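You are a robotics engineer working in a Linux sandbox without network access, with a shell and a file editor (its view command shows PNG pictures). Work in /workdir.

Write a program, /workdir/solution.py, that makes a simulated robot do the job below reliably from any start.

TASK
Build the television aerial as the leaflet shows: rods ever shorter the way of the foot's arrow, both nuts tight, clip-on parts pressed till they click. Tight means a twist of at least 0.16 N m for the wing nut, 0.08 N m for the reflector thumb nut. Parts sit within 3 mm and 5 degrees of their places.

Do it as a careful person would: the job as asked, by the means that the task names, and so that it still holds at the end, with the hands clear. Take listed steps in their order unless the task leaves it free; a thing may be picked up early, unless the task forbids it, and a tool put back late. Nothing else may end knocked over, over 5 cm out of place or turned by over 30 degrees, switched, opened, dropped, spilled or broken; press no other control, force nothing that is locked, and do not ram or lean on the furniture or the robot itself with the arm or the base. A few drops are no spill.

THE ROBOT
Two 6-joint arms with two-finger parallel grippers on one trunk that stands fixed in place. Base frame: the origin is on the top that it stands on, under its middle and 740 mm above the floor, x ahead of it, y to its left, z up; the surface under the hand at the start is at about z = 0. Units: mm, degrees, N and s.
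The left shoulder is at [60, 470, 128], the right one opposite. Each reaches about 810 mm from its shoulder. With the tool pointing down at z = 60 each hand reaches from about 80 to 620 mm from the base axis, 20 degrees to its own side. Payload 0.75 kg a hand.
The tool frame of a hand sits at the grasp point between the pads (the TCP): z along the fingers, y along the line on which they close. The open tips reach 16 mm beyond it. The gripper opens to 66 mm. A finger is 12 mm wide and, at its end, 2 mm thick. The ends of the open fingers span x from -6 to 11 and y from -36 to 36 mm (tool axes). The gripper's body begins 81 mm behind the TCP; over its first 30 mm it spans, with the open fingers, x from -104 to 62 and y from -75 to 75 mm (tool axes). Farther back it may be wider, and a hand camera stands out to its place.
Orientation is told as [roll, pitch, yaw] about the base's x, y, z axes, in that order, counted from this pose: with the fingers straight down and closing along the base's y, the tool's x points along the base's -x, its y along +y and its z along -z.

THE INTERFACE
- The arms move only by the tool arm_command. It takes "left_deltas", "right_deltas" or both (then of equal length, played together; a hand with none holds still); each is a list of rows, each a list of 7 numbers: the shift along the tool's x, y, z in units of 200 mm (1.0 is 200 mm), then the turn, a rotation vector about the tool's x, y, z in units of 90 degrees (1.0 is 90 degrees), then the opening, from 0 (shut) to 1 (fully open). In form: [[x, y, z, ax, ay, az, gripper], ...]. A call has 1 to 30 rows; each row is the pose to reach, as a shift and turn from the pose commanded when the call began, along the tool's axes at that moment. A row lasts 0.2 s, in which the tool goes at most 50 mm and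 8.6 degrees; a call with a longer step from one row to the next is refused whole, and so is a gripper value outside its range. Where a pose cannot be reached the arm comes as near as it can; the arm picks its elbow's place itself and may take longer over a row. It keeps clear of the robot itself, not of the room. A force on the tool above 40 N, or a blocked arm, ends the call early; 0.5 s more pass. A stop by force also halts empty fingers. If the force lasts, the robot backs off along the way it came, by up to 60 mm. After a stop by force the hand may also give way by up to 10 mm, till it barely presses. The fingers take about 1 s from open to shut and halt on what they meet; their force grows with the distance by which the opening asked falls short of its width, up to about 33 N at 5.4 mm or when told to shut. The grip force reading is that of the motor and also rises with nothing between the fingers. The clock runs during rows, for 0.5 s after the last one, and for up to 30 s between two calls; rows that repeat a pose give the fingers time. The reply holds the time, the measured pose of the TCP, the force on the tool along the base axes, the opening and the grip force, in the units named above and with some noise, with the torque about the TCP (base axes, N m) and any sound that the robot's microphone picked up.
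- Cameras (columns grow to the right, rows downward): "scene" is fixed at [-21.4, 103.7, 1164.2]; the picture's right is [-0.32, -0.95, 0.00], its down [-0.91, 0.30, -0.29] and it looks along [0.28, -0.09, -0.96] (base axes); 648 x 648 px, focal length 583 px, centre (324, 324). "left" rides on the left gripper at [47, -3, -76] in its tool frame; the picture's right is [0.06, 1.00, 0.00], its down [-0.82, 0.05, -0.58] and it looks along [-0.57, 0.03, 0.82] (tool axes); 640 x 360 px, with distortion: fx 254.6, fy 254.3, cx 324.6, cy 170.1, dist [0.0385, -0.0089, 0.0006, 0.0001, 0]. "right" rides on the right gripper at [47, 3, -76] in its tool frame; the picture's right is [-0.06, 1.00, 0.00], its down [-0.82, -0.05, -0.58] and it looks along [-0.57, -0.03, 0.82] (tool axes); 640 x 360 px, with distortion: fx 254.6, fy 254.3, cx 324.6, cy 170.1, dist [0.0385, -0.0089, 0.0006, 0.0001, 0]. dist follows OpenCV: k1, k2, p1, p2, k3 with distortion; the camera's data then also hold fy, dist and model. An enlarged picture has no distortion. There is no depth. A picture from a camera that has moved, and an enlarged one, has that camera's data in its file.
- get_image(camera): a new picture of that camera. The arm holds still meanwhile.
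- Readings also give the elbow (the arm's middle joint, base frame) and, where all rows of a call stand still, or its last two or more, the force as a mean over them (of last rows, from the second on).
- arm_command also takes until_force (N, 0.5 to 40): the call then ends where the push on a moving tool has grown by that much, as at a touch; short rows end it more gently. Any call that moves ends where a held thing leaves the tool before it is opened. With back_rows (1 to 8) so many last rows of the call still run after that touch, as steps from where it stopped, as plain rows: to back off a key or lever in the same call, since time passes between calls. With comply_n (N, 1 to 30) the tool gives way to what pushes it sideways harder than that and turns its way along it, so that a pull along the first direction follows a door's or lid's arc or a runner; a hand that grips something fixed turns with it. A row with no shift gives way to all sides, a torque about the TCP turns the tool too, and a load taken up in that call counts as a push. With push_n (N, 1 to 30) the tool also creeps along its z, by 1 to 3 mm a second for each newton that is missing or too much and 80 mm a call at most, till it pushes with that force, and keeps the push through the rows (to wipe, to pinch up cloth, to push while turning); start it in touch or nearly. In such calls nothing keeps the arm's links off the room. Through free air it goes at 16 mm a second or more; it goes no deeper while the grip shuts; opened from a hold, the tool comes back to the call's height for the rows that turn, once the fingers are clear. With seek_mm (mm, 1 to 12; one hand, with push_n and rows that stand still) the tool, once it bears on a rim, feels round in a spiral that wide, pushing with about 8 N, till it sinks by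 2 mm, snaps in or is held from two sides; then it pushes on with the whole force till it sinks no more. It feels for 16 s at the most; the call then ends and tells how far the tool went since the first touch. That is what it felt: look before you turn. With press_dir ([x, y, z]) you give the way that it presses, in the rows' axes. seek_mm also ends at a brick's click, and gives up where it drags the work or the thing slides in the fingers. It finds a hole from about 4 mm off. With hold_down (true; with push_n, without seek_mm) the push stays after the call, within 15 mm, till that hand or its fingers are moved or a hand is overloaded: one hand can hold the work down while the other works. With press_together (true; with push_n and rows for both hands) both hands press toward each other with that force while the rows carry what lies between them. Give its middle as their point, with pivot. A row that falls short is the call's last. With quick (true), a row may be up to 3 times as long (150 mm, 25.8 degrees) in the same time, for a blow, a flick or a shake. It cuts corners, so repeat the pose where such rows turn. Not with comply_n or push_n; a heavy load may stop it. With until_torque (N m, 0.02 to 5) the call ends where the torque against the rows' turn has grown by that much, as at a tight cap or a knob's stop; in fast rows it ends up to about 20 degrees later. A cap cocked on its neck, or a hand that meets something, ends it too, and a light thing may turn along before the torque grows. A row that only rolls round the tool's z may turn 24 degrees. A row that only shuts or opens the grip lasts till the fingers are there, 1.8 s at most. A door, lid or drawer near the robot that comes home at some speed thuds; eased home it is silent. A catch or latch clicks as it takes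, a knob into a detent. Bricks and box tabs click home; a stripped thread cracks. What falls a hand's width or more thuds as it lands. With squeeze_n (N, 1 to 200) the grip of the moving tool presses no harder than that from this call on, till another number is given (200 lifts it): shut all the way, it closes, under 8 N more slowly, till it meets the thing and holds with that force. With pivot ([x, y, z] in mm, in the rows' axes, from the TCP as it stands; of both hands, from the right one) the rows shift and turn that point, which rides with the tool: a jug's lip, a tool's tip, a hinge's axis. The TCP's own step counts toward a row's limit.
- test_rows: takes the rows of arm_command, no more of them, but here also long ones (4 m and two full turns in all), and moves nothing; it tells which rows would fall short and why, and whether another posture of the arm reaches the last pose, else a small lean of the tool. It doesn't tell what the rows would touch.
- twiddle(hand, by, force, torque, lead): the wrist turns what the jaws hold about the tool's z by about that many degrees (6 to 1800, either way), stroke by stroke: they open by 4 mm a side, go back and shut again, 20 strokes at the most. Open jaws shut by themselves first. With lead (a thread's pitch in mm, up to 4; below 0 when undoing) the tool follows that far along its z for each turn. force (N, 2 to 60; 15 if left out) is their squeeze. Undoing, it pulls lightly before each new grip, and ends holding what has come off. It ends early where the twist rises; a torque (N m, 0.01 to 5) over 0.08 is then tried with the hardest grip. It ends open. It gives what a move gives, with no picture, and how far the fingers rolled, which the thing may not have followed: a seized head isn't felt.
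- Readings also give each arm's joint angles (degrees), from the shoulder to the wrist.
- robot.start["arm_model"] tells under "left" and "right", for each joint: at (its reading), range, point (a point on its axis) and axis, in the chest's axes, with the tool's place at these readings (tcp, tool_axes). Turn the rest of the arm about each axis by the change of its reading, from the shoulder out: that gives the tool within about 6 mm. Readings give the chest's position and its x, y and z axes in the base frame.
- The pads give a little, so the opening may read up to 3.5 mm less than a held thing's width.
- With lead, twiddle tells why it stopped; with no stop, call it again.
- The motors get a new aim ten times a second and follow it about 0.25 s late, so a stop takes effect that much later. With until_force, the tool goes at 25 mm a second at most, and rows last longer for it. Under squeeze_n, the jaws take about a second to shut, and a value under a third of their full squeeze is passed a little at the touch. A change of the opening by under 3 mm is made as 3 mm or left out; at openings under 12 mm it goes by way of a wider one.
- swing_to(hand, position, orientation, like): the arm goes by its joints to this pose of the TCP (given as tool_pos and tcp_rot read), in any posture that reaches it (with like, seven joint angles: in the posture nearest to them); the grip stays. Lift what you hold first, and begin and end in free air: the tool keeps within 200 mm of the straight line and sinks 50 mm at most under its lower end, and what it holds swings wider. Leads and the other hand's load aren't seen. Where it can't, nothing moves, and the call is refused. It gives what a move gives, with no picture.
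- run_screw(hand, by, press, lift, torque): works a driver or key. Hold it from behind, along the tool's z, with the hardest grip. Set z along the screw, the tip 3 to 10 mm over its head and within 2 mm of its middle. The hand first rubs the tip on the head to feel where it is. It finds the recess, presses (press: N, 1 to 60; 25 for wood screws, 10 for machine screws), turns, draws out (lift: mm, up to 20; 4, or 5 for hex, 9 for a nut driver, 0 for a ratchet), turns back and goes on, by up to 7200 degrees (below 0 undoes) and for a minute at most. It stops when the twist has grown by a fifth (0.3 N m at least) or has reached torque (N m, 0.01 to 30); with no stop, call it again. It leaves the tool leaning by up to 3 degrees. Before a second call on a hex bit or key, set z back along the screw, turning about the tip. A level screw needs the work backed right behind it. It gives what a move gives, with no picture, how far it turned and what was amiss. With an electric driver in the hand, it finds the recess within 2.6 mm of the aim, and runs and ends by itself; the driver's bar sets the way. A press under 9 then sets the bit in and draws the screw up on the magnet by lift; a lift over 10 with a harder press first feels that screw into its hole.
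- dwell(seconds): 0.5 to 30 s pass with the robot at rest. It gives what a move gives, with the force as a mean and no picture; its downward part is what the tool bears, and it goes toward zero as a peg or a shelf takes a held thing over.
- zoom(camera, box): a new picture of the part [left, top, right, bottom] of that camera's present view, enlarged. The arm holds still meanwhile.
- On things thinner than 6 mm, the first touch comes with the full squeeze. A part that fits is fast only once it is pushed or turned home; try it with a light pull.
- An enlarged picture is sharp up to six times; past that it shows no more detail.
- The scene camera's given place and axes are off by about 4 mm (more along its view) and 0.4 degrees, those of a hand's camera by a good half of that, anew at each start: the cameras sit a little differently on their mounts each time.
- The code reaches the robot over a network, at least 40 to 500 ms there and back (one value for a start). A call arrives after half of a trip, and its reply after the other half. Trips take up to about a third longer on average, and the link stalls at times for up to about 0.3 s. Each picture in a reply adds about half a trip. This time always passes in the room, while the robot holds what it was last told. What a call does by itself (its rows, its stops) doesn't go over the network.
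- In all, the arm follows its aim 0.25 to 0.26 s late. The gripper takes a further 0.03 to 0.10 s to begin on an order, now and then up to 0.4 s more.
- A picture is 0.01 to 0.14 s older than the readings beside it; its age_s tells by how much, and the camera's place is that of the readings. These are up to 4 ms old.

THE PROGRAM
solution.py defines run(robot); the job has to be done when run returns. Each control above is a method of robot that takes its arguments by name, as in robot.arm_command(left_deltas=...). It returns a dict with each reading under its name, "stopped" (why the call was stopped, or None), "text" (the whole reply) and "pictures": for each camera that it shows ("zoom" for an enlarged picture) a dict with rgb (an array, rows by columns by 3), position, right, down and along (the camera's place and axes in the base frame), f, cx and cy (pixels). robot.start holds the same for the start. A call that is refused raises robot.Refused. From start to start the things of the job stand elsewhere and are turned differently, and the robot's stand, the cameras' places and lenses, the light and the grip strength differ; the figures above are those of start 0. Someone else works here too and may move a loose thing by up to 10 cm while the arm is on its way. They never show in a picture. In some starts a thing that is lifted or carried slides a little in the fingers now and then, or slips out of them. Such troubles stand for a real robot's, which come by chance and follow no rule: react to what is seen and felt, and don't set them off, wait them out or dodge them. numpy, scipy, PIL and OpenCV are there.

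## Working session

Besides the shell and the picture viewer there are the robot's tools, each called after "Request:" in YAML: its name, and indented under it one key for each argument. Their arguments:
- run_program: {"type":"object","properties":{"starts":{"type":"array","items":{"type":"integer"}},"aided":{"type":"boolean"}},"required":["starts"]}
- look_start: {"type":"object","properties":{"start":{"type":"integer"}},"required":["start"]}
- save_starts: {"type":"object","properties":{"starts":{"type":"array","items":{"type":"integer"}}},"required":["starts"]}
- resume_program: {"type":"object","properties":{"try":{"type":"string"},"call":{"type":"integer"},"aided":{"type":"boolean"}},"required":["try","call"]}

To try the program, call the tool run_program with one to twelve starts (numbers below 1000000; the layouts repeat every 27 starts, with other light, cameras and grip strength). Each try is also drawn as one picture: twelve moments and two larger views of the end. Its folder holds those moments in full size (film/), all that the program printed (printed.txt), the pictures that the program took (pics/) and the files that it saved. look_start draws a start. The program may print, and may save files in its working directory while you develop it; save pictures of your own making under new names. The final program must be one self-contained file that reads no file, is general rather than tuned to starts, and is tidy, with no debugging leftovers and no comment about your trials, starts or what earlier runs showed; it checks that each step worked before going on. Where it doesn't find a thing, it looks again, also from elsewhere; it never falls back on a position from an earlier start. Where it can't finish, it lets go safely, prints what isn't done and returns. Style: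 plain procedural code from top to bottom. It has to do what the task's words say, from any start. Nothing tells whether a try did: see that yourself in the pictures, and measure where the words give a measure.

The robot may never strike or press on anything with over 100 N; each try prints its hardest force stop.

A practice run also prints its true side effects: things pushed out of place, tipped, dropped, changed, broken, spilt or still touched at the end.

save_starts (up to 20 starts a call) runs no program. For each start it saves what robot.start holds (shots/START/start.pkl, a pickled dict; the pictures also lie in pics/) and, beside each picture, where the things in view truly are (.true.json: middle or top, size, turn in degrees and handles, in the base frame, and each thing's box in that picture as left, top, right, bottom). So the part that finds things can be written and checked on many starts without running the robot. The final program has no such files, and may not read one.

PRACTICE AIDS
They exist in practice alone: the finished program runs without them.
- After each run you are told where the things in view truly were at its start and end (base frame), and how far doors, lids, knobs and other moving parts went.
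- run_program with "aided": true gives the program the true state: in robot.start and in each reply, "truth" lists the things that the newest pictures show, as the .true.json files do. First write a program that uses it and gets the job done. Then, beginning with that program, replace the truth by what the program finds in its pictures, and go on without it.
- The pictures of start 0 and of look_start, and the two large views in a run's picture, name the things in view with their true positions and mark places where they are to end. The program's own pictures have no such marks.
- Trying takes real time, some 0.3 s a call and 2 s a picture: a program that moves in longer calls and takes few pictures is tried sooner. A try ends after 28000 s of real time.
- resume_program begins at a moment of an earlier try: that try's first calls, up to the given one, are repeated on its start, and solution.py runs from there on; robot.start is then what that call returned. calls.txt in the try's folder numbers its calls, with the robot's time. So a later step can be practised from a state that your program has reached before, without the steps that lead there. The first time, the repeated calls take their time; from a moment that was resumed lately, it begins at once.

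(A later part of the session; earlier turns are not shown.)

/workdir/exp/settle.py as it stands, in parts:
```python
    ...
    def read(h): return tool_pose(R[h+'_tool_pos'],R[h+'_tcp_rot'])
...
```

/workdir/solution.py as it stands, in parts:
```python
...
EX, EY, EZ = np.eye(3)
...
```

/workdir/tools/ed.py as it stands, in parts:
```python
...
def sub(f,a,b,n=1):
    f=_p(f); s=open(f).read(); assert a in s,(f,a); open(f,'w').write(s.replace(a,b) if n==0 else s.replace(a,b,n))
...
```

```bash
cd /workdir && sed -n 2620,2880p solution.py
```

```text
    wings = np.degrees(rotvec(inv(place) @ WORLD[name]["T"])[2]) if name in NUTS else 90
    yaws = range(0, 360, 15) if any_way else wings + np.array([0, 180, -12, 12, 168, 192])
    holds = pose(height * EZ) @ leaning(range(4, 25 if any_way else 9, 4), yaws)
    rolls = pose(PAD) @ joint_turn(2, np.linspace(0, stroke, 7)) @ pose(-PAD)
    strokes = holds[:, None] @ rolls
    slant = np.degrees(np.arccos(-holds[:, 2, 2])) + 100 * np.abs(strokes[:, :, 2, 1]).max(1)
    options = []
    for hand in HANDS:
        qs = joints_for(hand, place @ strokes)
        room = np.minimum(joint_room(qs).min(1), joint_room(joints_for(hand, drawn_back(place @ holds))))
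        costs = slant + np.maximum(12 - room, 0) + np.linalg.norm(pad_point(hand) - place[:3, 3]) / 15
        reached = (room > 0.5) & (np.abs(qs[:, -1, 5] - qs[:, 0, 5]) < stroke + 30)
        options += [(costs[i], hand, i) for i in np.flatnonzero(reached)]
    for _, hand, i in sorted(options):
        if all(hand_fits(hand, place @ T, opening, obstacles, 1.0, 3) for T in strokes[i, [0, 6, 3, 1, 5, 2, 4]]):
            yield hand, holds[i]


def reach_part(name, stroke):
    """Brings a hand's fingertips round a nut or over a part, while the other hand watches. Gives that hand, or None."""
    height, opening = TOUCHES[name]
    for hand, hold in itertools.islice(touching_poses(name, stroke), 8):
        set_fingers(hand, min(max(opening, 23), ARM[hand]["opening"]))
        if try_travel(hand, drawn_back(place_of(name) @ hold), 100):
            aim, tool = apply(place_of(name), height * EZ), place_of(name) @ hold
            set_fingers(hand, max(opening, 23))
            ARM[hand]["among"] = opening
            coming = finger_bodies(tool, FULL_WIDTH) + [body_at(tool, TURNING_PALM)]
            station(OTHER[hand], aim, [WORLD[name], WORLD[STEPS[name][0]]], coming)
            observe(close_views(aim), search=4)
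            set_fingers(hand, opening)
            settle(hand, place_of(name) @ hold, (2, 2, 1.5) if name in NUTS else (1.3, 1.3, 3))
            return hand
    return None


def seat_height(name):
    return WORLD[name]["seat"][2, 3] - STEPS[name][1][2]


def turn_nut(name, degrees, stroke, pace, squeeze, firm):
    """Turns a nut stroke by stroke, by so many degrees or till the twist has been firm in two grips out of three.

    Gives the twist in N m that it has borne in two of the last grips."""
    hand, point, angle, peaks, misses = reach_part(name, stroke), PAD - 4 * EZ, 0, [0, 0, 0], 0
    if hand is None:
        raise Trouble(f"no hand can turn the {name}")
    arm, body, opening = ARM[hand], WORLD[name], TOUCHES[name][1]
    while degrees > 0 and np.median(peaks[-3:]) < firm and misses < 2:
        set_fingers(hand, opening, squeeze_n=200)
        if angle > stroke - 24:
            swivel(hand, -angle, point)
            angle = 0
        if np.abs(settle(hand, pose_for(hand, arm["goal"]), (2.5, 2.5, 1.7))).max() > 2.8:
            break
        set_fingers(hand, 0, squeeze_n=squeeze)
        peaks.append(0)
        while angle < stroke and peaks[-1] < firm and 8 < arm["width"] < 19:
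            step = min(pace if peaks[-2] < firm else 12, stroke - angle)
            swivel(hand, step, point, 4 * (seat_height(name) > STEPS[name][3] - 3))
            angle, degrees, peaks[-1] = angle + step, degrees - step, max(peaks[-1], -arm["torque"] @ arm["T"][:3, 2])
            height = max(seat_height(name) - NUTS[name] * step / 360, 0)
            body["seat"] = pose(STEPS[name][1] + height * EZ, body["seat"][:3, :3] @ rot(EZ, -step))
        misses = 0 if 8 < arm["width"] < 19 else misses + 1
    let_go(hand, opening)
    return sorted(peaks[-6:])[-2]


def best_start(name, views, starts, mm, degrees):
    """Fits a part that is on the aerial from each of these poses on, and keeps the one that the views bear out best."""
    body, results = WORLD[name], []
    for start in starts:
        body["T"] = start
        fit(views, [body], [body], [tie(None, body, mm, degrees)], WORLD.values(), rounds=(10, 6, 4), most=120)
        results.append(dict(body))
    body.update(max(results, key=lambda result: result["support"] * min(result["seen"] / 60, 1)))


def measure_seat(name, astray):
    """Measures how a part that has been put on stands to its place; one that may be astray is sought further round it."""
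    body, parent = WORLD[name], WORLD[STEPS[name][0]]
    views = close_views(apply(place_of(name), STEPS[name][3] * EZ))
    body["T"] = parent["T"] @ body["seat"]
    observe(views, name, search=4)
    seated, yaws = parent["T"] @ pose(STEPS[name][1], body["seat"][:3, :3]), range(0, 180, 15) if name == "wing nut" else [0]
    starts = [body["T"]] + [seated @ pose(height * EZ, rot(EZ, yaw)) for yaw in yaws for height in (0, 2.5, 5)]
    best_start(name, views, starts, 1.2, (2, 2, 8))
    if astray and body["support"] < 0.7:
        tilt = min(12, 400 / body["shape"]["radius"])
        starts = [body["T"]] + [seated @ pose((x, 0, 1)) for x in range(-36, 37, 2)]
        starts += [seated @ pose(DICE.uniform(0, STEPS[name][3] + 2) * EZ) @ small_pose(
            DICE.normal(size=6) * [3, 3, 0, tilt, tilt, 60 if name == "wing nut" else tilt]) for _ in range(60)]
        best_start(name, views, starts, 6, 15)
    body["seat"] = inv(parent["T"]) @ body["T"]
    observe(views, name)
    body["seat"] = inv(parent["T"]) @ body["T"]
    return inv(place_of(name)) @ like_before(name, body["T"], place_of(name))


def look_again_at(name):
    for hand in HANDS:
        station(hand, apply(place_of(name), STEPS[name][3] * EZ), [WORLD[name], WORLD[STEPS[name][0]]])
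    return measure_seat(name, True)


def found_on_aerial(name):
    """Looks for a lost part round its place on the aerial."""
    if STEPS[name][0] not in FITTED:
        return False
    WORLD[name] = body_at(place_of(name), SHAPES[name], seat=pose(STEPS[name][1]))
    FITTED.append(name)
    try:
        look_again_at(name)
    finally:
        FITTED.remove(name)
        body = WORLD.pop(name)
    points = apply(body["T"], body["shape"]["probes"])
    if body["support"] > 0.6 and all(depth_outside(SHAPES[n], apply(inv(WORLD[n]["T"]), points)).min() > -2 for n in FITTED):
        WORLD[name] = body
    return name in WORLD


def sits_well(name, error, highest):
    return (WORLD[name]["support"] > 0.55 and np.hypot(*error[:2, 3]) < 2.4 and error[2, 3] < highest
            and not askew(name, error, 2 if STEPS[name][2] < 180 else 3))


def check_seat(name, highest):
    """Gives how high a part sits over its place. If that is too high, or it is askew or gone, it counts as loose again."""
    body, seat = WORLD[name], WORLD[name]["seat"]
    error = measure_seat(name, False)
    if not sits_well(name, error, highest):
        body["seat"] = seat
        take_stock()
        error = look_again_at(name)
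    if sits_well(name, error, highest):
        return error[2, 3]
    FITTED.remove(name)
    if body["support"] <= 0.55:
        WORLD[name] = body_at(laid_down(body["T"], body["shape"], middle(body) + EZ), body["shape"])
    raise Trouble(f"the {name} does not sit in its place")


def tighten(name):
    """The thumb nut is run down in long, light strokes that lean past the reflector, and then made tight in short ones."""
    entry, height = STEPS[name][3], seat_height(name)
    if name == "wing nut":
        tight = turn_nut(name, 3600, 180, 45, 200, 0.36) > 0.3
    else:
        if height > 0.7:
            turn_nut(name, 360 * (height + 0.3) / NUTS[name], 80, 80, 12, np.inf)
            height = check_seat(name, entry + 1)
        tight = height < 1.0 and turn_nut(name, 360, 32, 16, 200, 0.2) > 0.145
    if check_seat(name, entry + 1) > 1.0 or not tight:
        raise Trouble(f"the {name} is not tight")


def press_home(name):
    """While a click is due, pushes from above on the step's part, and then on those that may have popped off."""
    for part in [name, name] + FITTED[-2::-1] * ("pop" in RIG["heard"]):
        if clicks_due(name) > 0 and part in TOUCHES and part not in NUTS and (hand := reach_part(part, 0)):
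            move(hand, shifted(pose_for(hand, ARM[hand]["goal"]), -8 * EZ), 1.5, free=False)
            press(hand, name)
            let_go(hand, TOUCHES[part][1])
            set_fingers(hand, max(TOUCHES[part][1], 23))
    if name in CLICKING and RIG["heard"].rfind("snap") <= RIG["heard"].rfind("pop"):
        FITTED.remove(name)
        raise Trouble(f"the {name} does not click")


def fit_part(name):
    """Fetches the part, puts it into its place and checks that it sits there."""
    stop = fetch(name, True)
    hand, entry = stop["hold"]["hand"], STEPS[name][3]
    turn = round(np.degrees(rotvec(inv(place_of(name)) @ stop["T"])[2]) / 30) * 30
    forget_trim(hand)
    travel(hand, beside_place(hand, turn))
    check_grip(hand)
    watch(hand, turn)
    lower_into_place(hand, turn, entry - 0.75 if name in NUTS else 2.8 if name in RODS else 4.0)
    if name in CLICKING and name not in SOFT:
        press(hand, name)
    height = offset(name, turn)[2, 3] if name in NUTS else 0
    seat = pose(STEPS[name][1] + height * EZ, rot(EZ, turn if name in ("boom", "wing nut") else 0))
    FITTED.append(name)
    WORLD[name].update(seat=seat, group="aerial")
    let_go(hand, stop["opening"])
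    check_seat(name, entry + 1 if name in NUTS else 4.0 if name in CLICKING else 2.0)


# ---------------------------------------------------------------- the job

def attempt(what, step, *arguments):
    """Tells whether the step has worked; if not, prints why."""
    try:
        step(*arguments)
    except Exception as trouble:
        print(f"{what}: {trouble}")
        return False
    return True


def set_down_here(hand):
    """The last resort: lowers what is held till it stands on something, and lets go."""
    arm = ARM[hand]
    if arm["held"]:
        body = WORLD[arm["held"]]
        things, drop = standing() + fixtures(), 0.0
        while drop < lowest(body) and clearance([body_at(shifted(body["T"], -drop * EZ), body["shape"])], things, 1) >= 1:
            drop += 2
        attempt("setting down", farthest_move, hand, -drop * EZ, 3.0)
        let_go(hand, arm["width"] + 10)


def empty_hands():
    for hand in HANDS:
        if not any(attempt("putting back", empty_hand, hand) for _ in range(3)):
            attempt("letting go", set_down_here, hand)


def do_step(name, tries):
    """One step of the leaflet; after a try that has not worked, it begins with a look at the whole bench."""
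    if tries:
        take_stock()
    else:
        RIG["heard"] = ""
    if name not in FITTED:
        for other in shut_in_by(name) if tries < 3 else ():
            put_aside(other)
        fit_part(name)
    if name in NUTS:
        tighten(name)
    press_home(name)


def build():
    """Goes through the leaflet's steps, each till it has worked. Gives the parts that are not done."""
    to_do = list(STEPS)
    while to_do:
        for tries in range(12):
            if attempt(to_do[0], do_step, to_do[0], tries):
                break
            empty_hands()
        else:
            break
        to_do.pop(0)
    return to_do


def prepare():
    WORLD.clear()
    survey()
    search(list(STEPS))


def run(robot):
    connect(robot)
    to_do = build() if any(attempt("survey", prepare) for _ in range(3)) else list(STEPS)
    for hand in HANDS:
        attempt("going to rest", rest, hand)
    print("Not done: " + ", ".join(to_do) if to_do else "The aerial is built.")
```

```bash
cd /workdir && awk 'length>130 {print FILENAME": "FNR": "$0}' src/*.py; tail -c 200 src/30_vision.py | cat -A | tail -4; cat tools/ed.py | head -30; cat tools/build.py
```

```text
src/80_plan.py: 12:            + [((0, 0, z), axis, 20, bite, -1) for axis in (EX, EY) for z, bite in ((25, 6), (78, 6), (35, -1), (55, -1), (75, -1))],
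= np.concatenate([m["weight"] for m in own] + [[]])$
        body.update(seen=len(weights), matched=np.sum(weights > 0.5) / max(len(weights), 1), support=support(own))$
    return information, matches$
$
import os
def _p(f): return f if os.path.exists(f) else f'/workdir/src/{f}.py'
def sub(f,a,b,n=1):
    f=_p(f); s=open(f).read(); assert a in s,(f,a); open(f,'w').write(s.replace(a,b) if n==0 else s.replace(a,b,n))
def cut(f,a,b,new):
    f=_p(f); s=open(f).read(); i=s.index(a); j=s.index(b,i) if b else len(s); open(f,'w').write(s[:i]+new+s[j:])
"""build.py [extra.py ...]: concatenates src/*.py (dims baked in) and the extra files into solution.py"""
import sys,glob,re,json
D=json.load(open('/workdir/dims.json'))
def bake(m):
    v=round(float(D.get(m.group(1),m.group(2))),1); return str(int(v)) if v==int(v) else str(v)
s=''.join(open(f).read() for f in sorted(glob.glob('/workdir/src/*.py'))+sys.argv[1:])
s=re.sub(r"P\('(\w+)', *(-?[\d.]+)\)",bake,s)
compile(s,'solution.py','exec'); open('/workdir/solution.py','w').write(s); print(len(s.splitlines()),'lines')
```

```bash
cd /workdir && python - <<'E'
import sys; sys.path.insert(0,'tools')
from ed import sub
sub('80_plan',"""           + [((0, 0, z), axis, 20, bite, -1) for axis in (EX, EY) for z, bite in ((25, 6), (78, 6), (35, -1), (55, -1), (75, -1))],""",
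"""           + [((0, 0, z), axis, 20, bite, -1) for axis in (EX, EY)
              for z, bite in ((25, 6), (78, 6), (35, -1), (55, -1), (75, -1))],""")
p='src/30_vision.py'; s=open(p).read().rstrip('\n')+'\n'; open(p,'w').write(s)
E
python tools/build.py && python /tmp/lint.py && awk 'length>130' solution.py | wc -l && grep -n -B4 "the room, and what would touch" solution.py && python - <<'E'
import re
s=open('/workdir/solution.py').read()
print('triple blanks:',len(re.findall(r'\n\n\n\n',s)))
E
cp solution.py /tmp/solution_clean_0550.py
```

```text
2880 lines
unused _
unused function run
no docstring: ['take_readings', 'connect']
keys never read: {'green', 'blue', 'white', 'balun', 'lid', 'grey', 'orange', 'metal', 'brass', 'red', 'dark', 'black', 'wood', 'reflector', 'cap', 'mixed', 'dipole', 'yellow', 'clamp'}
0
588-        body.update(seen=len(weights), matched=np.sum(weights > 0.5) / max(len(weights), 1), support=support(own))
589-    return information, matches
590-
591-
592:# ---------------------------------------------------------------- the room, and what would touch what
triple blanks: 0
```

Request:
run_program:
  starts: [424,425,426,427,428,429,430,431,432,433]
  aided: false

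```text
start 424: the program ran to its end; ended at 2724 s after 1325 calls; force stops 0; side effects: none; picture: runs/062_start424/film.png
truly, at the start (base frame, mm): aerial boom middle [205.0, 20.0, 20.0], turned -90.0 degrees; boom clamp middle [128.0, -186.0, 6.0], turned -44.0 degrees; reflector grid middle [453.0, 443.0, 58.0], turned 91.0 degrees; balun board middle [436.0, 251.0, 24.0], turned 133.0 degrees; aerial mast middle [151.0, 288.0, 16.0], turned -126.0 degrees; wing nut middle [225.0, -250.0, 15.0], turned -92.0 degrees; red aerial rod middle [385.0, -330.0, 21.0], turned -90.0 degrees; orange aerial rod middle [385.0, -225.0, 21.0], turned -90.0 degrees; yellow aerial rod middle [385.0, -400.0, 21.0], turned -90.0 degrees; green aerial rod middle [61.0, -302.0, 7.0], turned -66.0 degrees; blue aerial rod middle [385.0, -365.0, 21.0], turned -90.0 degrees; white aerial rod middle [385.0, -260.0, 21.0], turned -90.0 degrees; reflector thumb nut middle [247.0, -409.0, 15.0], turned -87.0 degrees; dipole loop middle [360.0, 350.0, 26.0], turned -90.0 degrees; grey dipole lid middle [315.0, 285.0, 13.0], turned -90.0 degrees; red dust cap middle [488.0, 285.0, 17.0], turned 65.0 degrees
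truly, at the end (base frame, mm): aerial boom middle [365.0, 30.0, 130.0], turned -90.0 degrees; boom clamp middle [365.0, 30.0, 131.0], turned -91.0 degrees; reflector grid middle [365.0, 214.0, 171.0], turned -90.0 degrees; aerial mast middle [365.0, 30.0, 83.0], turned 90.0 degrees; wing nut middle [365.0, 30.0, 145.0], turned -73.0 degrees; red aerial rod middle [365.0, 85.0, 134.0], turned 90.0 degrees; orange aerial rod middle [366.0, -14.0, 134.0], turned 90.0 degrees; yellow aerial rod middle [366.0, -54.0, 134.0], turned 90.0 degrees; green aerial rod middle [366.0, -94.0, 134.0], turned 90.0 degrees; blue aerial rod middle [366.0, -133.0, 134.0], turned 90.0 degrees; white aerial rod middle [366.0, -171.0, 134.0], turned 90.0 degrees; reflector thumb nut middle [364.0, 200.0, 143.0], turned 168.0 degrees; dipole loop middle [365.0, 150.0, 139.0], turned 90.0 degrees; grey dipole lid middle [365.0, 150.0, 155.0], turned 90.0 degrees; red dust cap middle [365.0, 150.0, 169.0], turned -67.0 degrees; white lead plug middle [246.0, -493.0, 13.0], turned 0.0 degrees
wing nut: the right arm was stopped: stopped in row 13 (right hand): the held thing left the tool; the commanded pose is now the measured one
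The aerial is built.

start 425: the program ran to its end; ended at 2708 s after 1342 calls; force stops 0; side effects: none; picture: runs/062_start425/film.png
truly, at the start (base frame, mm): aerial boom middle [205.0, 120.0, 20.0], turned -90.0 degrees; boom clamp middle [18.0, -163.0, 6.0], turned -43.0 degrees; reflector grid middle [360.0, 525.0, 58.0], turned -90.0 degrees; balun board middle [517.0, 424.0, 22.0], turned -13.0 degrees; aerial mast middle [217.0, 353.0, 19.0], turned -116.0 degrees; wing nut middle [463.0, -311.0, 15.0], turned 62.0 degrees; red aerial rod middle [385.0, -230.0, 21.0], turned -90.0 degrees; orange aerial rod middle [385.0, -125.0, 21.0], turned -90.0 degrees; yellow aerial rod middle [271.0, -310.0, 15.0], turned -89.0 degrees; green aerial rod middle [385.0, -195.0, 21.0], turned -90.0 degrees; blue aerial rod middle [385.0, -265.0, 21.0], turned -90.0 degrees; white aerial rod middle [385.0, -160.0, 21.0], turned -90.0 degrees; reflector thumb nut middle [179.0, -264.0, 15.0], turned 58.0 degrees; dipole loop middle [360.0, 450.0, 26.0], turned -90.0 degrees; grey dipole lid middle [340.0, 375.0, 13.0], turned -142.0 degrees; red dust cap middle [385.0, 579.0, 17.0], turned -89.0 degrees
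truly, at the end (base frame, mm): aerial boom middle [365.0, 131.0, 130.0], turned -89.0 degrees; boom clamp middle [365.0, 131.0, 131.0], turned 91.0 degrees; reflector grid middle [363.0, 315.0, 171.0], turned -89.0 degrees; aerial mast middle [365.0, 130.0, 83.0], turned 90.0 degrees; wing nut middle [365.0, 130.0, 145.0], turned -80.0 degrees; red aerial rod middle [364.0, 186.0, 134.0], turned 90.0 degrees; orange aerial rod middle [365.0, 87.0, 134.0], turned 90.0 degrees; yellow aerial rod middle [365.0, 47.0, 134.0], turned 90.0 degrees; green aerial rod middle [366.0, 7.0, 134.0], turned 90.0 degrees; blue aerial rod middle [366.0, -32.0, 134.0], turned 91.0 degrees; white aerial rod middle [367.0, -70.0, 134.0], turned 90.0 degrees; reflector thumb nut middle [363.0, 301.0, 143.0], turned 143.0 degrees; dipole loop middle [364.0, 251.0, 139.0], turned 91.0 degrees; grey dipole lid middle [364.0, 251.0, 155.0], turned -89.0 degrees; red dust cap middle [364.0, 251.0, 169.0], turned -54.0 degrees; blue lead plug middle [203.0, -508.0, 13.0], turned -4.0 degrees
The aerial is built.

start 426: the program ran to its end; ended at 2747 s after 1729 calls; force stops 0; side effects: none; picture: runs/062_start426/film.png
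truly, at the start (base frame, mm): aerial boom middle [205.0, 120.0, 20.0], turned -90.0 degrees; boom clamp middle [160.0, -81.0, 11.0], turned -22.0 degrees; reflector grid middle [422.0, 509.0, 58.0], turned -90.0 degrees; balun board middle [407.0, 367.0, 24.0], turned 18.0 degrees; aerial mast middle [194.0, 381.0, 19.0], turned -13.0 degrees; wing nut middle [162.0, -216.0, 7.0], turned -2.0 degrees; red aerial rod middle [385.0, -230.0, 21.0], turned -90.0 degrees; orange aerial rod middle [351.0, -106.0, 15.0], turned -65.0 degrees; yellow aerial rod middle [385.0, -300.0, 21.0], turned -90.0 degrees; green aerial rod middle [385.0, -195.0, 21.0], turned -90.0 degrees; blue aerial rod middle [385.0, -265.0, 21.0], turned -90.0 degrees; white aerial rod middle [385.0, -160.0, 21.0], turned -90.0 degrees; reflector thumb nut middle [231.0, -302.0, 15.0], turned -33.0 degrees; dipole loop middle [360.0, 450.0, 26.0], turned -90.0 degrees; grey dipole lid middle [294.0, 359.0, 13.0], turned -175.0 degrees; red dust cap middle [418.0, 600.0, 7.0], turned 176.0 degrees
truly, at the end (base frame, mm): aerial boom middle [365.0, 131.0, 130.0], turned -90.0 degrees; boom clamp middle [365.0, 131.0, 131.0], turned 90.0 degrees; reflector grid middle [364.0, 315.0, 171.0], turned -90.0 degrees; aerial mast middle [365.0, 131.0, 83.0], turned 91.0 degrees; wing nut middle [365.0, 131.0, 145.0], turned -139.0 degrees; red aerial rod middle [364.0, 186.0, 134.0], turned 90.0 degrees; orange aerial rod middle [365.0, 87.0, 134.0], turned 90.0 degrees; yellow aerial rod middle [365.0, 47.0, 134.0], turned 90.0 degrees; green aerial rod middle [365.0, 7.0, 134.0], turned -91.0 degrees; blue aerial rod middle [365.0, -32.0, 134.0], turned 90.0 degrees; white aerial rod middle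 [366.0, -70.0, 134.0], turned -89.0 degrees; reflector thumb nut middle [364.0, 301.0, 143.0], turned 10.0 degrees; dipole loop middle [364.0, 251.0, 139.0], turned 90.0 degrees; grey dipole lid middle [364.0, 251.0, 155.0], turned -89.0 degrees; red dust cap middle [364.0, 251.0, 169.0], turned -85.0 degrees; blue lead plug middle [204.0, -508.0, 13.0], turned -4.0 degrees
boom: the left arm was stopped: stopped in row 10 (left hand): the held thing left the tool; the commanded pose is now the measured one
wing nut: the right arm was stopped: stopped in row 11 (right hand): the held thing left the tool; the commanded pose is now the measured one
wing nut: the left arm was stopped: stopped in row 19 (left hand): the held thing left the tool; the commanded pose is now the measured one
wing nut: the wing nut does not lie as it did
The aerial is built.

start 427: the program ran to its end; ended at 3147 s after 1466 calls; force stops 0; side effects: none; picture: runs/062_start427/film.png
truly, at the start (base frame, mm): aerial boom middle [186.0, -98.0, 20.0], turned -112.0 degrees; boom clamp middle [203.0, -535.0, 9.0], turned 118.0 degrees; reflector grid middle [360.0, 325.0, 58.0], turned -90.0 degrees; balun board middle [377.0, 183.0, 24.0], turned -76.0 degrees; aerial mast middle [146.0, 261.0, 15.0], turned 161.0 degrees; wing nut middle [201.0, -423.0, 15.0], turned 82.0 degrees; red aerial rod middle [385.0, -430.0, 21.0], turned -90.0 degrees; orange aerial rod middle [350.0, -318.0, 15.0], turned -38.0 degrees; yellow aerial rod middle [323.0, -510.0, 15.0], turned 64.0 degrees; green aerial rod middle [385.0, -395.0, 21.0], turned -90.0 degrees; blue aerial rod middle [385.0, -465.0, 21.0], turned -90.0 degrees; white aerial rod middle [385.0, -360.0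, 21.0], turned -90.0 degrees; reflector thumb nut middle [162.0, -376.0, 8.0], turned -93.0 degrees; dipole loop middle [360.0, 250.0, 26.0], turned -90.0 degrees; grey dipole lid middle [315.0, 185.0, 13.0], turned -90.0 degrees; red dust cap middle [508.0, 199.0, 17.0], turned 169.0 degrees
truly, at the end (base frame, mm): aerial boom middle [365.0, -70.0, 130.0], turned -90.0 degrees; boom clamp middle [365.0, -70.0, 131.0], turned -90.0 degrees; reflector grid middle [363.0, 114.0, 171.0], turned -90.0 degrees; balun board middle [364.0, 49.0, 156.0], turned -89.0 degrees; aerial mast middle [365.0, -70.0, 83.0], turned 90.0 degrees; wing nut middle [365.0, -70.0, 145.0], turned 92.0 degrees; red aerial rod middle [364.0, -15.0, 134.0], turned 90.0 degrees; orange aerial rod middle [365.0, -114.0, 134.0], turned 90.0 degrees; yellow aerial rod middle [365.0, -154.0, 134.0], turned 90.0 degrees; green aerial rod middle [365.0, -194.0, 134.0], turned 90.0 degrees; blue aerial rod middle [366.0, -233.0, 134.0], turned 91.0 degrees; white aerial rod middle [366.0, -271.0, 134.0], turned 90.0 degrees; reflector thumb nut middle [364.0, 100.0, 143.0], turned -36.0 degrees; dipole loop middle [364.0, 50.0, 139.0], turned 90.0 degrees; grey dipole lid middle [364.0, 50.0, 155.0], turned -90.0 degrees; red dust cap middle [364.0, 50.0, 169.0], turned 10.0 degrees
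clamp: the clamp does not lie as it did
The aerial is built.

start 428: the program ran to its end; ended at 2342 s after 1342 calls; force stops 0; side effects: none; picture: runs/062_start428/film.png
truly, at the start (base frame, mm): aerial boom middle [205.0, 20.0, 20.0], turned -90.0 degrees; boom clamp middle [103.0, -206.0, 6.0], turned 53.0 degrees; reflector grid middle [360.0, 425.0, 58.0], turned -90.0 degrees; balun board middle [459.0, 286.0, 24.0], turned -81.0 degrees; aerial mast middle [124.0, 296.0, 11.0], turned -16.0 degrees; wing nut middle [181.0, -321.0, 15.0], turned 167.0 degrees; red aerial rod middle [385.0, -330.0, 21.0], turned -90.0 degrees; orange aerial rod middle [385.0, -225.0, 21.0], turned -90.0 degrees; yellow aerial rod middle [385.0, -400.0, 21.0], turned -90.0 degrees; green aerial rod middle [385.0, -295.0, 21.0], turned -90.0 degrees; blue aerial rod middle [385.0, -365.0, 21.0], turned -90.0 degrees; white aerial rod middle [385.0, -260.0, 21.0], turned -90.0 degrees; reflector thumb nut middle [182.0, -271.0, 15.0], turned 98.0 degrees; dipole loop middle [360.0, 350.0, 26.0], turned -90.0 degrees; grey dipole lid middle [365.0, 275.0, 13.0], turned -117.0 degrees; red dust cap middle [504.0, 327.0, 17.0], turned 82.0 degrees
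truly, at the end (base frame, mm): aerial boom middle [365.0, 30.0, 130.0], turned -91.0 degrees; boom clamp middle [365.0, 30.0, 131.0], turned -92.0 degrees; reflector grid middle [367.0, 214.0, 171.0], turned -91.0 degrees; balun board middle [366.0, 149.0, 156.0], turned 90.0 degrees; aerial mast middle [365.0, 30.0, 83.0], turned 90.0 degrees; wing nut middle [365.0, 30.0, 145.0], turned 26.0 degrees; red aerial rod middle [365.0, 85.0, 134.0], turned -91.0 degrees; orange aerial rod middle [364.0, -14.0, 134.0], turned 89.0 degrees; yellow aerial rod middle [364.0, -54.0, 134.0], turned 89.0 degrees; green aerial rod middle [364.0, -94.0, 134.0], turned 89.0 degrees; blue aerial rod middle [363.0, -133.0, 134.0], turned 89.0 degrees; white aerial rod middle [363.0, -171.0, 134.0], turned 90.0 degrees; reflector thumb nut middle [366.0, 200.0, 143.0], turned -26.0 degrees; dipole loop middle [366.0, 150.0, 139.0], turned -91.0 degrees; grey dipole lid middle [366.0, 150.0, 155.0], turned -91.0 degrees; red dust cap middle [366.0, 150.0, 169.0], turned 8.0 degrees
mast: the mast does not lie as it did
The aerial is built.

start 429: the program ran to its end; ended at 2821 s after 1566 calls; force stops 0; side effects: none; picture: runs/062_start429/film.png
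truly, at the start (base frame, mm): aerial boom middle [205.0, 20.0, 20.0], turned -90.0 degrees; boom clamp middle [47.0, -199.0, 6.0], turned -177.0 degrees; reflector grid middle [360.0, 425.0, 58.0], turned -90.0 degrees; balun board middle [362.0, 267.0, 24.0], turned 68.0 degrees; aerial mast middle [149.0, 290.0, 16.0], turned 137.0 degrees; wing nut middle [273.0, -275.0, 15.0], turned 118.0 degrees; red aerial rod middle [385.0, -330.0, 21.0], turned -90.0 degrees; orange aerial rod middle [342.0, -194.0, 15.0], turned -90.0 degrees; yellow aerial rod middle [334.0, -400.0, 15.0], turned -7.0 degrees; green aerial rod middle [385.0, -295.0, 21.0], turned -90.0 degrees; blue aerial rod middle [385.0, -365.0, 21.0], turned -90.0 degrees; white aerial rod middle [467.0, -249.0, 15.0], turned 92.0 degrees; reflector thumb nut middle [184.0, -394.0, 15.0], turned 45.0 degrees; dipole loop middle [360.0, 350.0, 26.0], turned -90.0 degrees; grey dipole lid middle [287.0, 253.0, 13.0], turned -103.0 degrees; red dust cap middle [427.0, 302.0, 17.0], turned 168.0 degrees
truly, at the end (base frame, mm): aerial boom middle [365.0, 30.0, 130.0], turned -90.0 degrees; boom clamp middle [365.0, 30.0, 131.0], turned 90.0 degrees; reflector grid middle [366.0, 215.0, 171.0], turned -90.0 degrees; balun board middle [365.0, 150.0, 156.0], turned 90.0 degrees; aerial mast middle [365.0, 30.0, 83.0], turned 90.0 degrees; wing nut middle [365.0, 30.0, 145.0], turned 134.0 degrees; red aerial rod middle [365.0, 85.0, 134.0], turned 90.0 degrees; orange aerial rod middle [365.0, -14.0, 134.0], turned 90.0 degrees; yellow aerial rod middle [365.0, -54.0, 134.0], turned 90.0 degrees; green aerial rod middle [365.0, -94.0, 134.0], turned 90.0 degrees; blue aerial rod middle [364.0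, -133.0, 134.0], turned 90.0 degrees; white aerial rod middle [364.0, -171.0, 134.0], turned 90.0 degrees; reflector thumb nut middle [366.0, 200.0, 143.0], turned -14.0 degrees; dipole loop middle [365.0, 150.0, 139.0], turned -90.0 degrees; grey dipole lid middle [365.0, 150.0, 155.0], turned 90.0 degrees; red dust cap middle [365.0, 150.0, 169.0], turned -170.0 degrees
mast: the left arm was stopped: row 10 (row 10: the arm would meet the robot's body; short by 4.0 mm and 0.0 degrees)
The aerial is built.

start 430: the program ran to its end; ended at 3022 s after 1512 calls; force stops 0; side effects: none; picture: runs/062_start430/film.png
truly, at the start (base frame, mm): aerial boom middle [205.0, 20.0, 20.0], turned -90.0 degrees; boom clamp middle [76.0, -273.0, 6.0], turned 15.0 degrees; reflector grid middle [319.0, 424.0, 58.0], turned 93.0 degrees; balun board middle [400.0, 285.0, 24.0], turned -90.0 degrees; aerial mast middle [225.0, 285.0, 69.0], turned -90.0 degrees; wing nut middle [246.0, -342.0, 15.0], turned 161.0 degrees; red aerial rod middle [450.0, -324.0, 15.0], turned -33.0 degrees; orange aerial rod middle [456.0, -219.0, 15.0], turned 78.0 degrees; yellow aerial rod middle [385.0, -400.0, 21.0], turned -90.0 degrees; green aerial rod middle [385.0, -295.0, 21.0], turned -90.0 degrees; blue aerial rod middle [385.0, -365.0, 21.0], turned -90.0 degrees; white aerial rod middle [261.0, -244.0, 15.0], turned -8.0 degrees; reflector thumb nut middle [160.0, -298.0, 7.0], turned -124.0 degrees; dipole loop middle [360.0, 350.0, 26.0], turned -90.0 degrees; grey dipole lid middle [342.0, 277.0, 13.0], turned -11.0 degrees; red dust cap middle [434.0, 494.0, 7.0], turned 0.0 degrees
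truly, at the end (base frame, mm): aerial boom middle [365.0, 30.0, 130.0], turned -90.0 degrees; boom clamp middle [366.0, 30.0, 131.0], turned -90.0 degrees; reflector grid middle [366.0, 215.0, 171.0], turned -90.0 degrees; balun board middle [366.0, 150.0, 156.0], turned 90.0 degrees; aerial mast middle [366.0, 30.0, 83.0], turned -90.0 degrees; wing nut middle [366.0, 30.0, 145.0], turned -135.0 degrees; red aerial rod middle [366.0, 85.0, 134.0], turned 90.0 degrees; orange aerial rod middle [365.0, -14.0, 134.0], turned -90.0 degrees; yellow aerial rod middle [365.0, -54.0, 134.0], turned 90.0 degrees; green aerial rod middle [365.0, -94.0, 134.0], turned 90.0 degrees; blue aerial rod middle [365.0, -133.0, 134.0], turned 90.0 degrees; white aerial rod middle [365.0, -171.0, 134.0], turned 89.0 degrees; reflector thumb nut middle [366.0, 200.0, 143.0], turned -134.0 degrees; dipole loop middle [366.0, 150.0, 139.0], turned 90.0 degrees; grey dipole lid middle [366.0, 150.0, 155.0], turned -90.0 degrees; red dust cap middle [366.0, 150.0, 169.0], turned -99.0 degrees
The aerial is built.

start 431: the program ran to its end; ended at 3168 s after 1681 calls; force stops 0; side effects: none; picture: runs/062_start431/film.png
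truly, at the start (base frame, mm): aerial boom middle [182.0, -52.0, 20.0], turned 98.0 degrees; boom clamp middle [285.0, -439.0, 9.0], turned -62.0 degrees; reflector grid middle [359.0, 468.0, 58.0], turned 91.0 degrees; balun board middle [400.0, 285.0, 24.0], turned -90.0 degrees; aerial mast middle [188.0, 264.0, 19.0], turned -155.0 degrees; wing nut middle [193.0, -410.0, 15.0], turned 64.0 degrees; red aerial rod middle [385.0, -330.0, 21.0], turned -90.0 degrees; orange aerial rod middle [385.0, -225.0, 21.0], turned -90.0 degrees; yellow aerial rod middle [385.0, -400.0, 21.0], turned -90.0 degrees; green aerial rod middle [385.0, -295.0, 21.0], turned -90.0 degrees; blue aerial rod middle [385.0, -365.0, 21.0], turned -90.0 degrees; white aerial rod middle [385.0, -260.0, 21.0], turned -90.0 degrees; reflector thumb nut middle [161.0, -299.0, 7.0], turned 86.0 degrees; dipole loop middle [317.0, 372.0, 26.0], turned 100.0 degrees; grey dipole lid middle [323.0, 264.0, 13.0], turned 84.0 degrees; red dust cap middle [501.0, 299.0, 17.0], turned 61.0 degrees
truly, at the end (base frame, mm): aerial boom middle [365.0, 30.0, 130.0], turned -90.0 degrees; boom clamp middle [365.0, 30.0, 131.0], turned 90.0 degrees; reflector grid middle [365.0, 215.0, 171.0], turned -90.0 degrees; balun board middle [365.0, 150.0, 156.0], turned 90.0 degrees; aerial mast middle [366.0, 30.0, 83.0], turned 90.0 degrees; wing nut middle [366.0, 30.0, 145.0], turned -70.0 degrees; red aerial rod middle [365.0, 85.0, 134.0], turned 90.0 degrees; orange aerial rod middle [365.0, -14.0, 134.0], turned 90.0 degrees; yellow aerial rod middle [365.0, -54.0, 134.0], turned 90.0 degrees; green aerial rod middle [365.0, -94.0, 134.0], turned 90.0 degrees; blue aerial rod middle [365.0,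 -133.0, 134.0], turned 90.0 degrees; white aerial rod middle [365.0, -171.0, 134.0], turned 89.0 degrees; reflector thumb nut middle [365.0, 200.0, 143.0], turned 78.0 degrees; dipole loop middle [365.0, 150.0, 139.0], turned -90.0 degrees; grey dipole lid middle [365.0, 150.0, 155.0], turned -90.0 degrees; red dust cap middle [365.0, 150.0, 169.0], turned -72.0 degrees
wing nut: the wing nut does not sit in its place
wing nut: the left arm was stopped: stopped in row 18 (left hand): the held thing left the tool; the commanded pose is now the measured one
The aerial is built.

start 432: the program ran to its end; ended at 2503 s after 1505 calls; force stops 0; side effects: none; picture: runs/062_start432/film.png
truly, at the start (base frame, mm): aerial boom middle [103.0, -77.0, 12.0], turned -95.0 degrees; boom clamp middle [158.0, -344.0, 10.0], turned 174.0 degrees; reflector grid middle [411.0, 456.0, 58.0], turned 97.0 degrees; balun board middle [400.0, 285.0, 24.0], turned -90.0 degrees; aerial mast middle [151.0, 312.0, 15.0], turned 7.0 degrees; wing nut middle [229.0, -373.0, 15.0], turned 19.0 degrees; red aerial rod middle [385.0, -330.0, 21.0], turned -90.0 degrees; orange aerial rod middle [385.0, -225.0, 21.0], turned -90.0 degrees; yellow aerial rod middle [385.0, -400.0, 21.0], turned -90.0 degrees; green aerial rod middle [385.0, -295.0, 21.0], turned -90.0 degrees; blue aerial rod middle [385.0, -365.0, 21.0], turned -90.0 degrees; white aerial rod middle [385.0, -260.0, 21.0], turned -90.0 degrees; reflector thumb nut middle [177.0, -306.0, 15.0], turned -132.0 degrees; dipole loop middle [360.0, 350.0, 26.0], turned -90.0 degrees; grey dipole lid middle [298.0, 257.0, 13.0], turned -127.0 degrees; red dust cap middle [469.0, 307.0, 17.0],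 turned 77.0 degrees
truly, at the end (base frame, mm): aerial boom middle [365.0, 30.0, 130.0], turned -90.0 degrees; boom clamp middle [365.0, 31.0, 131.0], turned -91.0 degrees; reflector grid middle [366.0, 214.0, 171.0], turned -90.0 degrees; balun board middle [366.0, 150.0, 156.0], turned 90.0 degrees; aerial mast middle [365.0, 30.0, 83.0], turned 90.0 degrees; wing nut middle [365.0, 30.0, 145.0], turned -171.0 degrees; red aerial rod middle [366.0, 85.0, 134.0], turned 90.0 degrees; orange aerial rod middle [365.0, -14.0, 134.0], turned 89.0 degrees; yellow aerial rod middle [365.0, -54.0, 134.0], turned 90.0 degrees; green aerial rod middle [365.0, -94.0, 134.0], turned 90.0 degrees; blue aerial rod middle [365.0, -133.0, 134.0], turned 90.0 degrees; white aerial rod middle [364.0, -171.0, 134.0], turned 90.0 degrees; reflector thumb nut middle [366.0, 200.0, 143.0], turned -83.0 degrees; dipole loop middle [366.0, 150.0, 139.0], turned 90.0 degrees; grey dipole lid middle [366.0, 150.0, 155.0], turned 90.0 degrees; red dust cap middle [366.0, 150.0, 169.0], turned -23.0 degrees
boom: the fingers do not get to the boom
wing nut: the right arm was stopped: stopped in row 25 (right hand): the held thing left the tool; the commanded pose is now the measured one
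The aerial is built.

start 433: the program ran to its end; ended at 2480 s after 1291 calls; force stops 0; side effects: none; picture: runs/062_start433/film.png
truly, at the start (base frame, mm): aerial boom middle [205.0, 20.0, 20.0], turned -90.0 degrees; boom clamp middle [113.0, -293.0, 6.0], turned -138.0 degrees; reflector grid middle [388.0, 418.0, 58.0], turned -86.0 degrees; balun board middle [400.0, 285.0, 24.0], turned -90.0 degrees; aerial mast middle [168.0, 307.0, 18.0], turned 142.0 degrees; wing nut middle [213.0, -397.0, 15.0], turned 169.0 degrees; red aerial rod middle [385.0, -330.0, 21.0], turned -90.0 degrees; orange aerial rod middle [385.0, -225.0, 21.0], turned -90.0 degrees; yellow aerial rod middle [385.0, -400.0, 21.0], turned -90.0 degrees; green aerial rod middle [385.0, -295.0, 21.0], turned -90.0 degrees; blue aerial rod middle [385.0, -365.0, 21.0], turned -90.0 degrees; white aerial rod middle [385.0, -260.0, 21.0], turned -90.0 degrees; reflector thumb nut middle [273.0, -269.0, 15.0], turned 37.0 degrees; dipole loop middle [360.0, 350.0, 26.0], turned -90.0 degrees; grey dipole lid middle [315.0, 285.0, 13.0], turned -90.0 degrees; aerial foot middle [365.0, 30.0, 28.0], turned -90.0 degrees
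truly, at the end (base frame, mm): aerial boom middle [365.0, 30.0, 130.0], turned -90.0 degrees; boom clamp middle [365.0, 30.0, 131.0], turned 90.0 degrees; reflector grid middle [365.0, 215.0, 171.0], turned -90.0 degrees; balun board middle [365.0, 150.0, 156.0], turned 90.0 degrees; aerial mast middle [365.0, 30.0, 83.0], turned 90.0 degrees; wing nut middle [365.0, 30.0, 145.0], turned 168.0 degrees; red aerial rod middle [365.0, 85.0, 134.0], turned 90.0 degrees; orange aerial rod middle [365.0, -14.0, 134.0], turned 90.0 degrees; yellow aerial rod middle [365.0, -54.0, 134.0], turned 90.0 degrees; green aerial rod middle [365.0, -94.0, 134.0], turned 90.0 degrees; blue aerial rod middle [365.0, -133.0, 134.0], turned 90.0 degrees; white aerial rod middle [365.0, -171.0, 134.0], turned 90.0 degrees; reflector thumb nut middle [364.0, 200.0, 143.0], turned 134.0 degrees; dipole loop middle [365.0, 150.0, 139.0], turned 90.0 degrees; grey dipole lid middle [365.0, 150.0, 155.0], turned 90.0 degrees; red dust cap middle [365.0, 150.0, 169.0], turned 41.0 degrees
The aerial is built.
```

View /workdir/runs/062_start425/film.png

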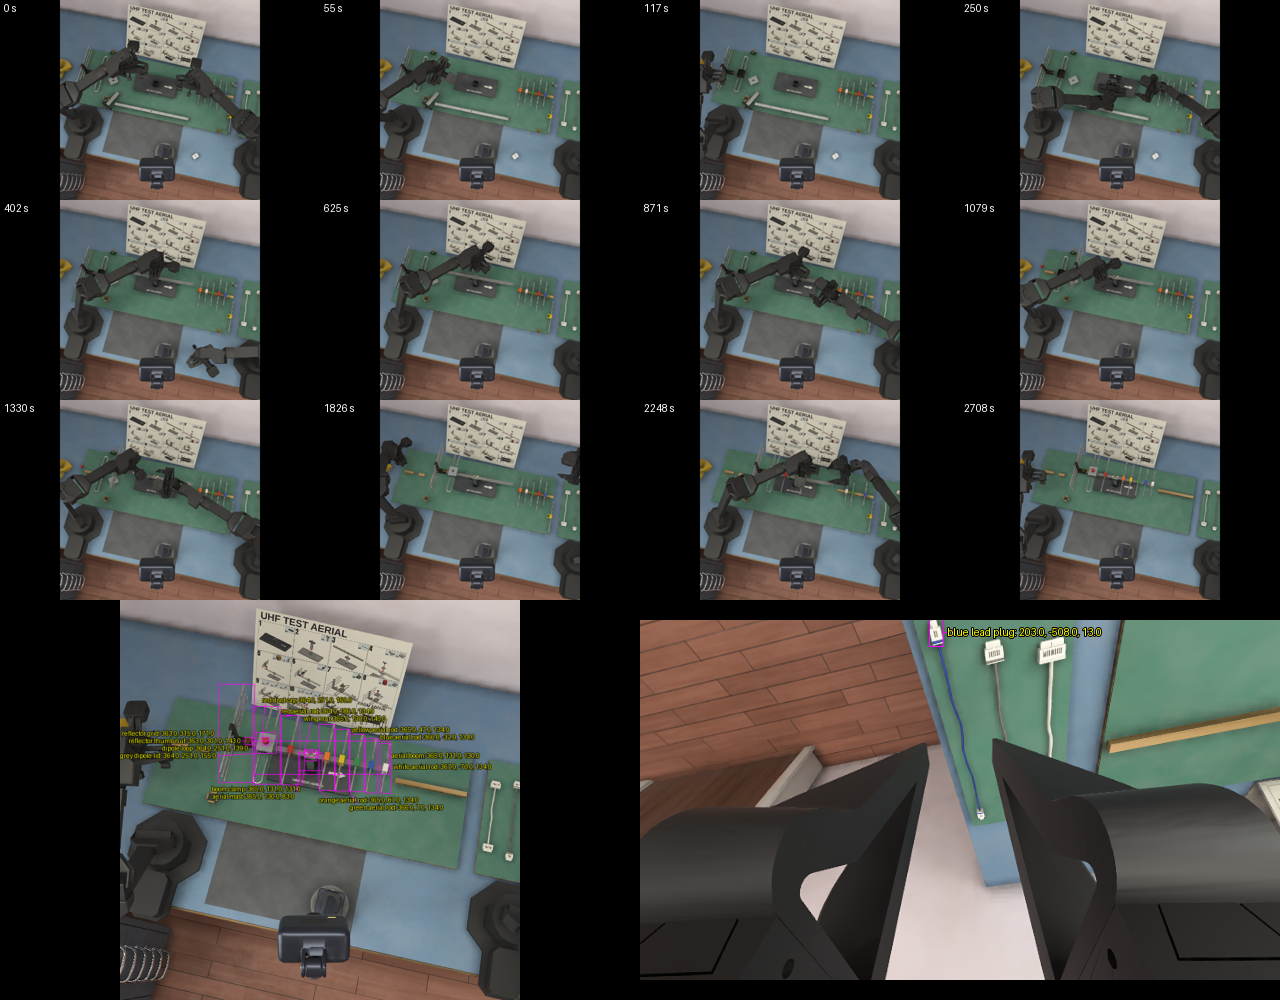

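```bash
cd /workdir; ls runs/062_start425 runs/062_start425/film | head -40; head -5 runs/062_start425/calls.txt; tail -5 runs/062_start425/calls.txt
```

```text
runs/062_start425:
calls.txt
film
film.png
pics
printed.txt
solution.py

runs/062_start425/film:
00_0s.png
01_55s.png
02_117s.png
03_250s.png
04_402s.png
05_625s.png
06_871s.png
07_1079s.png
08_1330s.png
09_1826s.png
10_2248s.png
11_2708s.png
1 1.0 s swing_to
2 6.8 s arm_command
3 7.9 s swing_to
4 14.8 s arm_command
5 16.2 s arm_command
1338 2691.8 s arm_command
1339 2695.1 s arm_command
1340 2696.3 s swing_to
1341 2703.1 s arm_command
1342 2707.4 s arm_command
```

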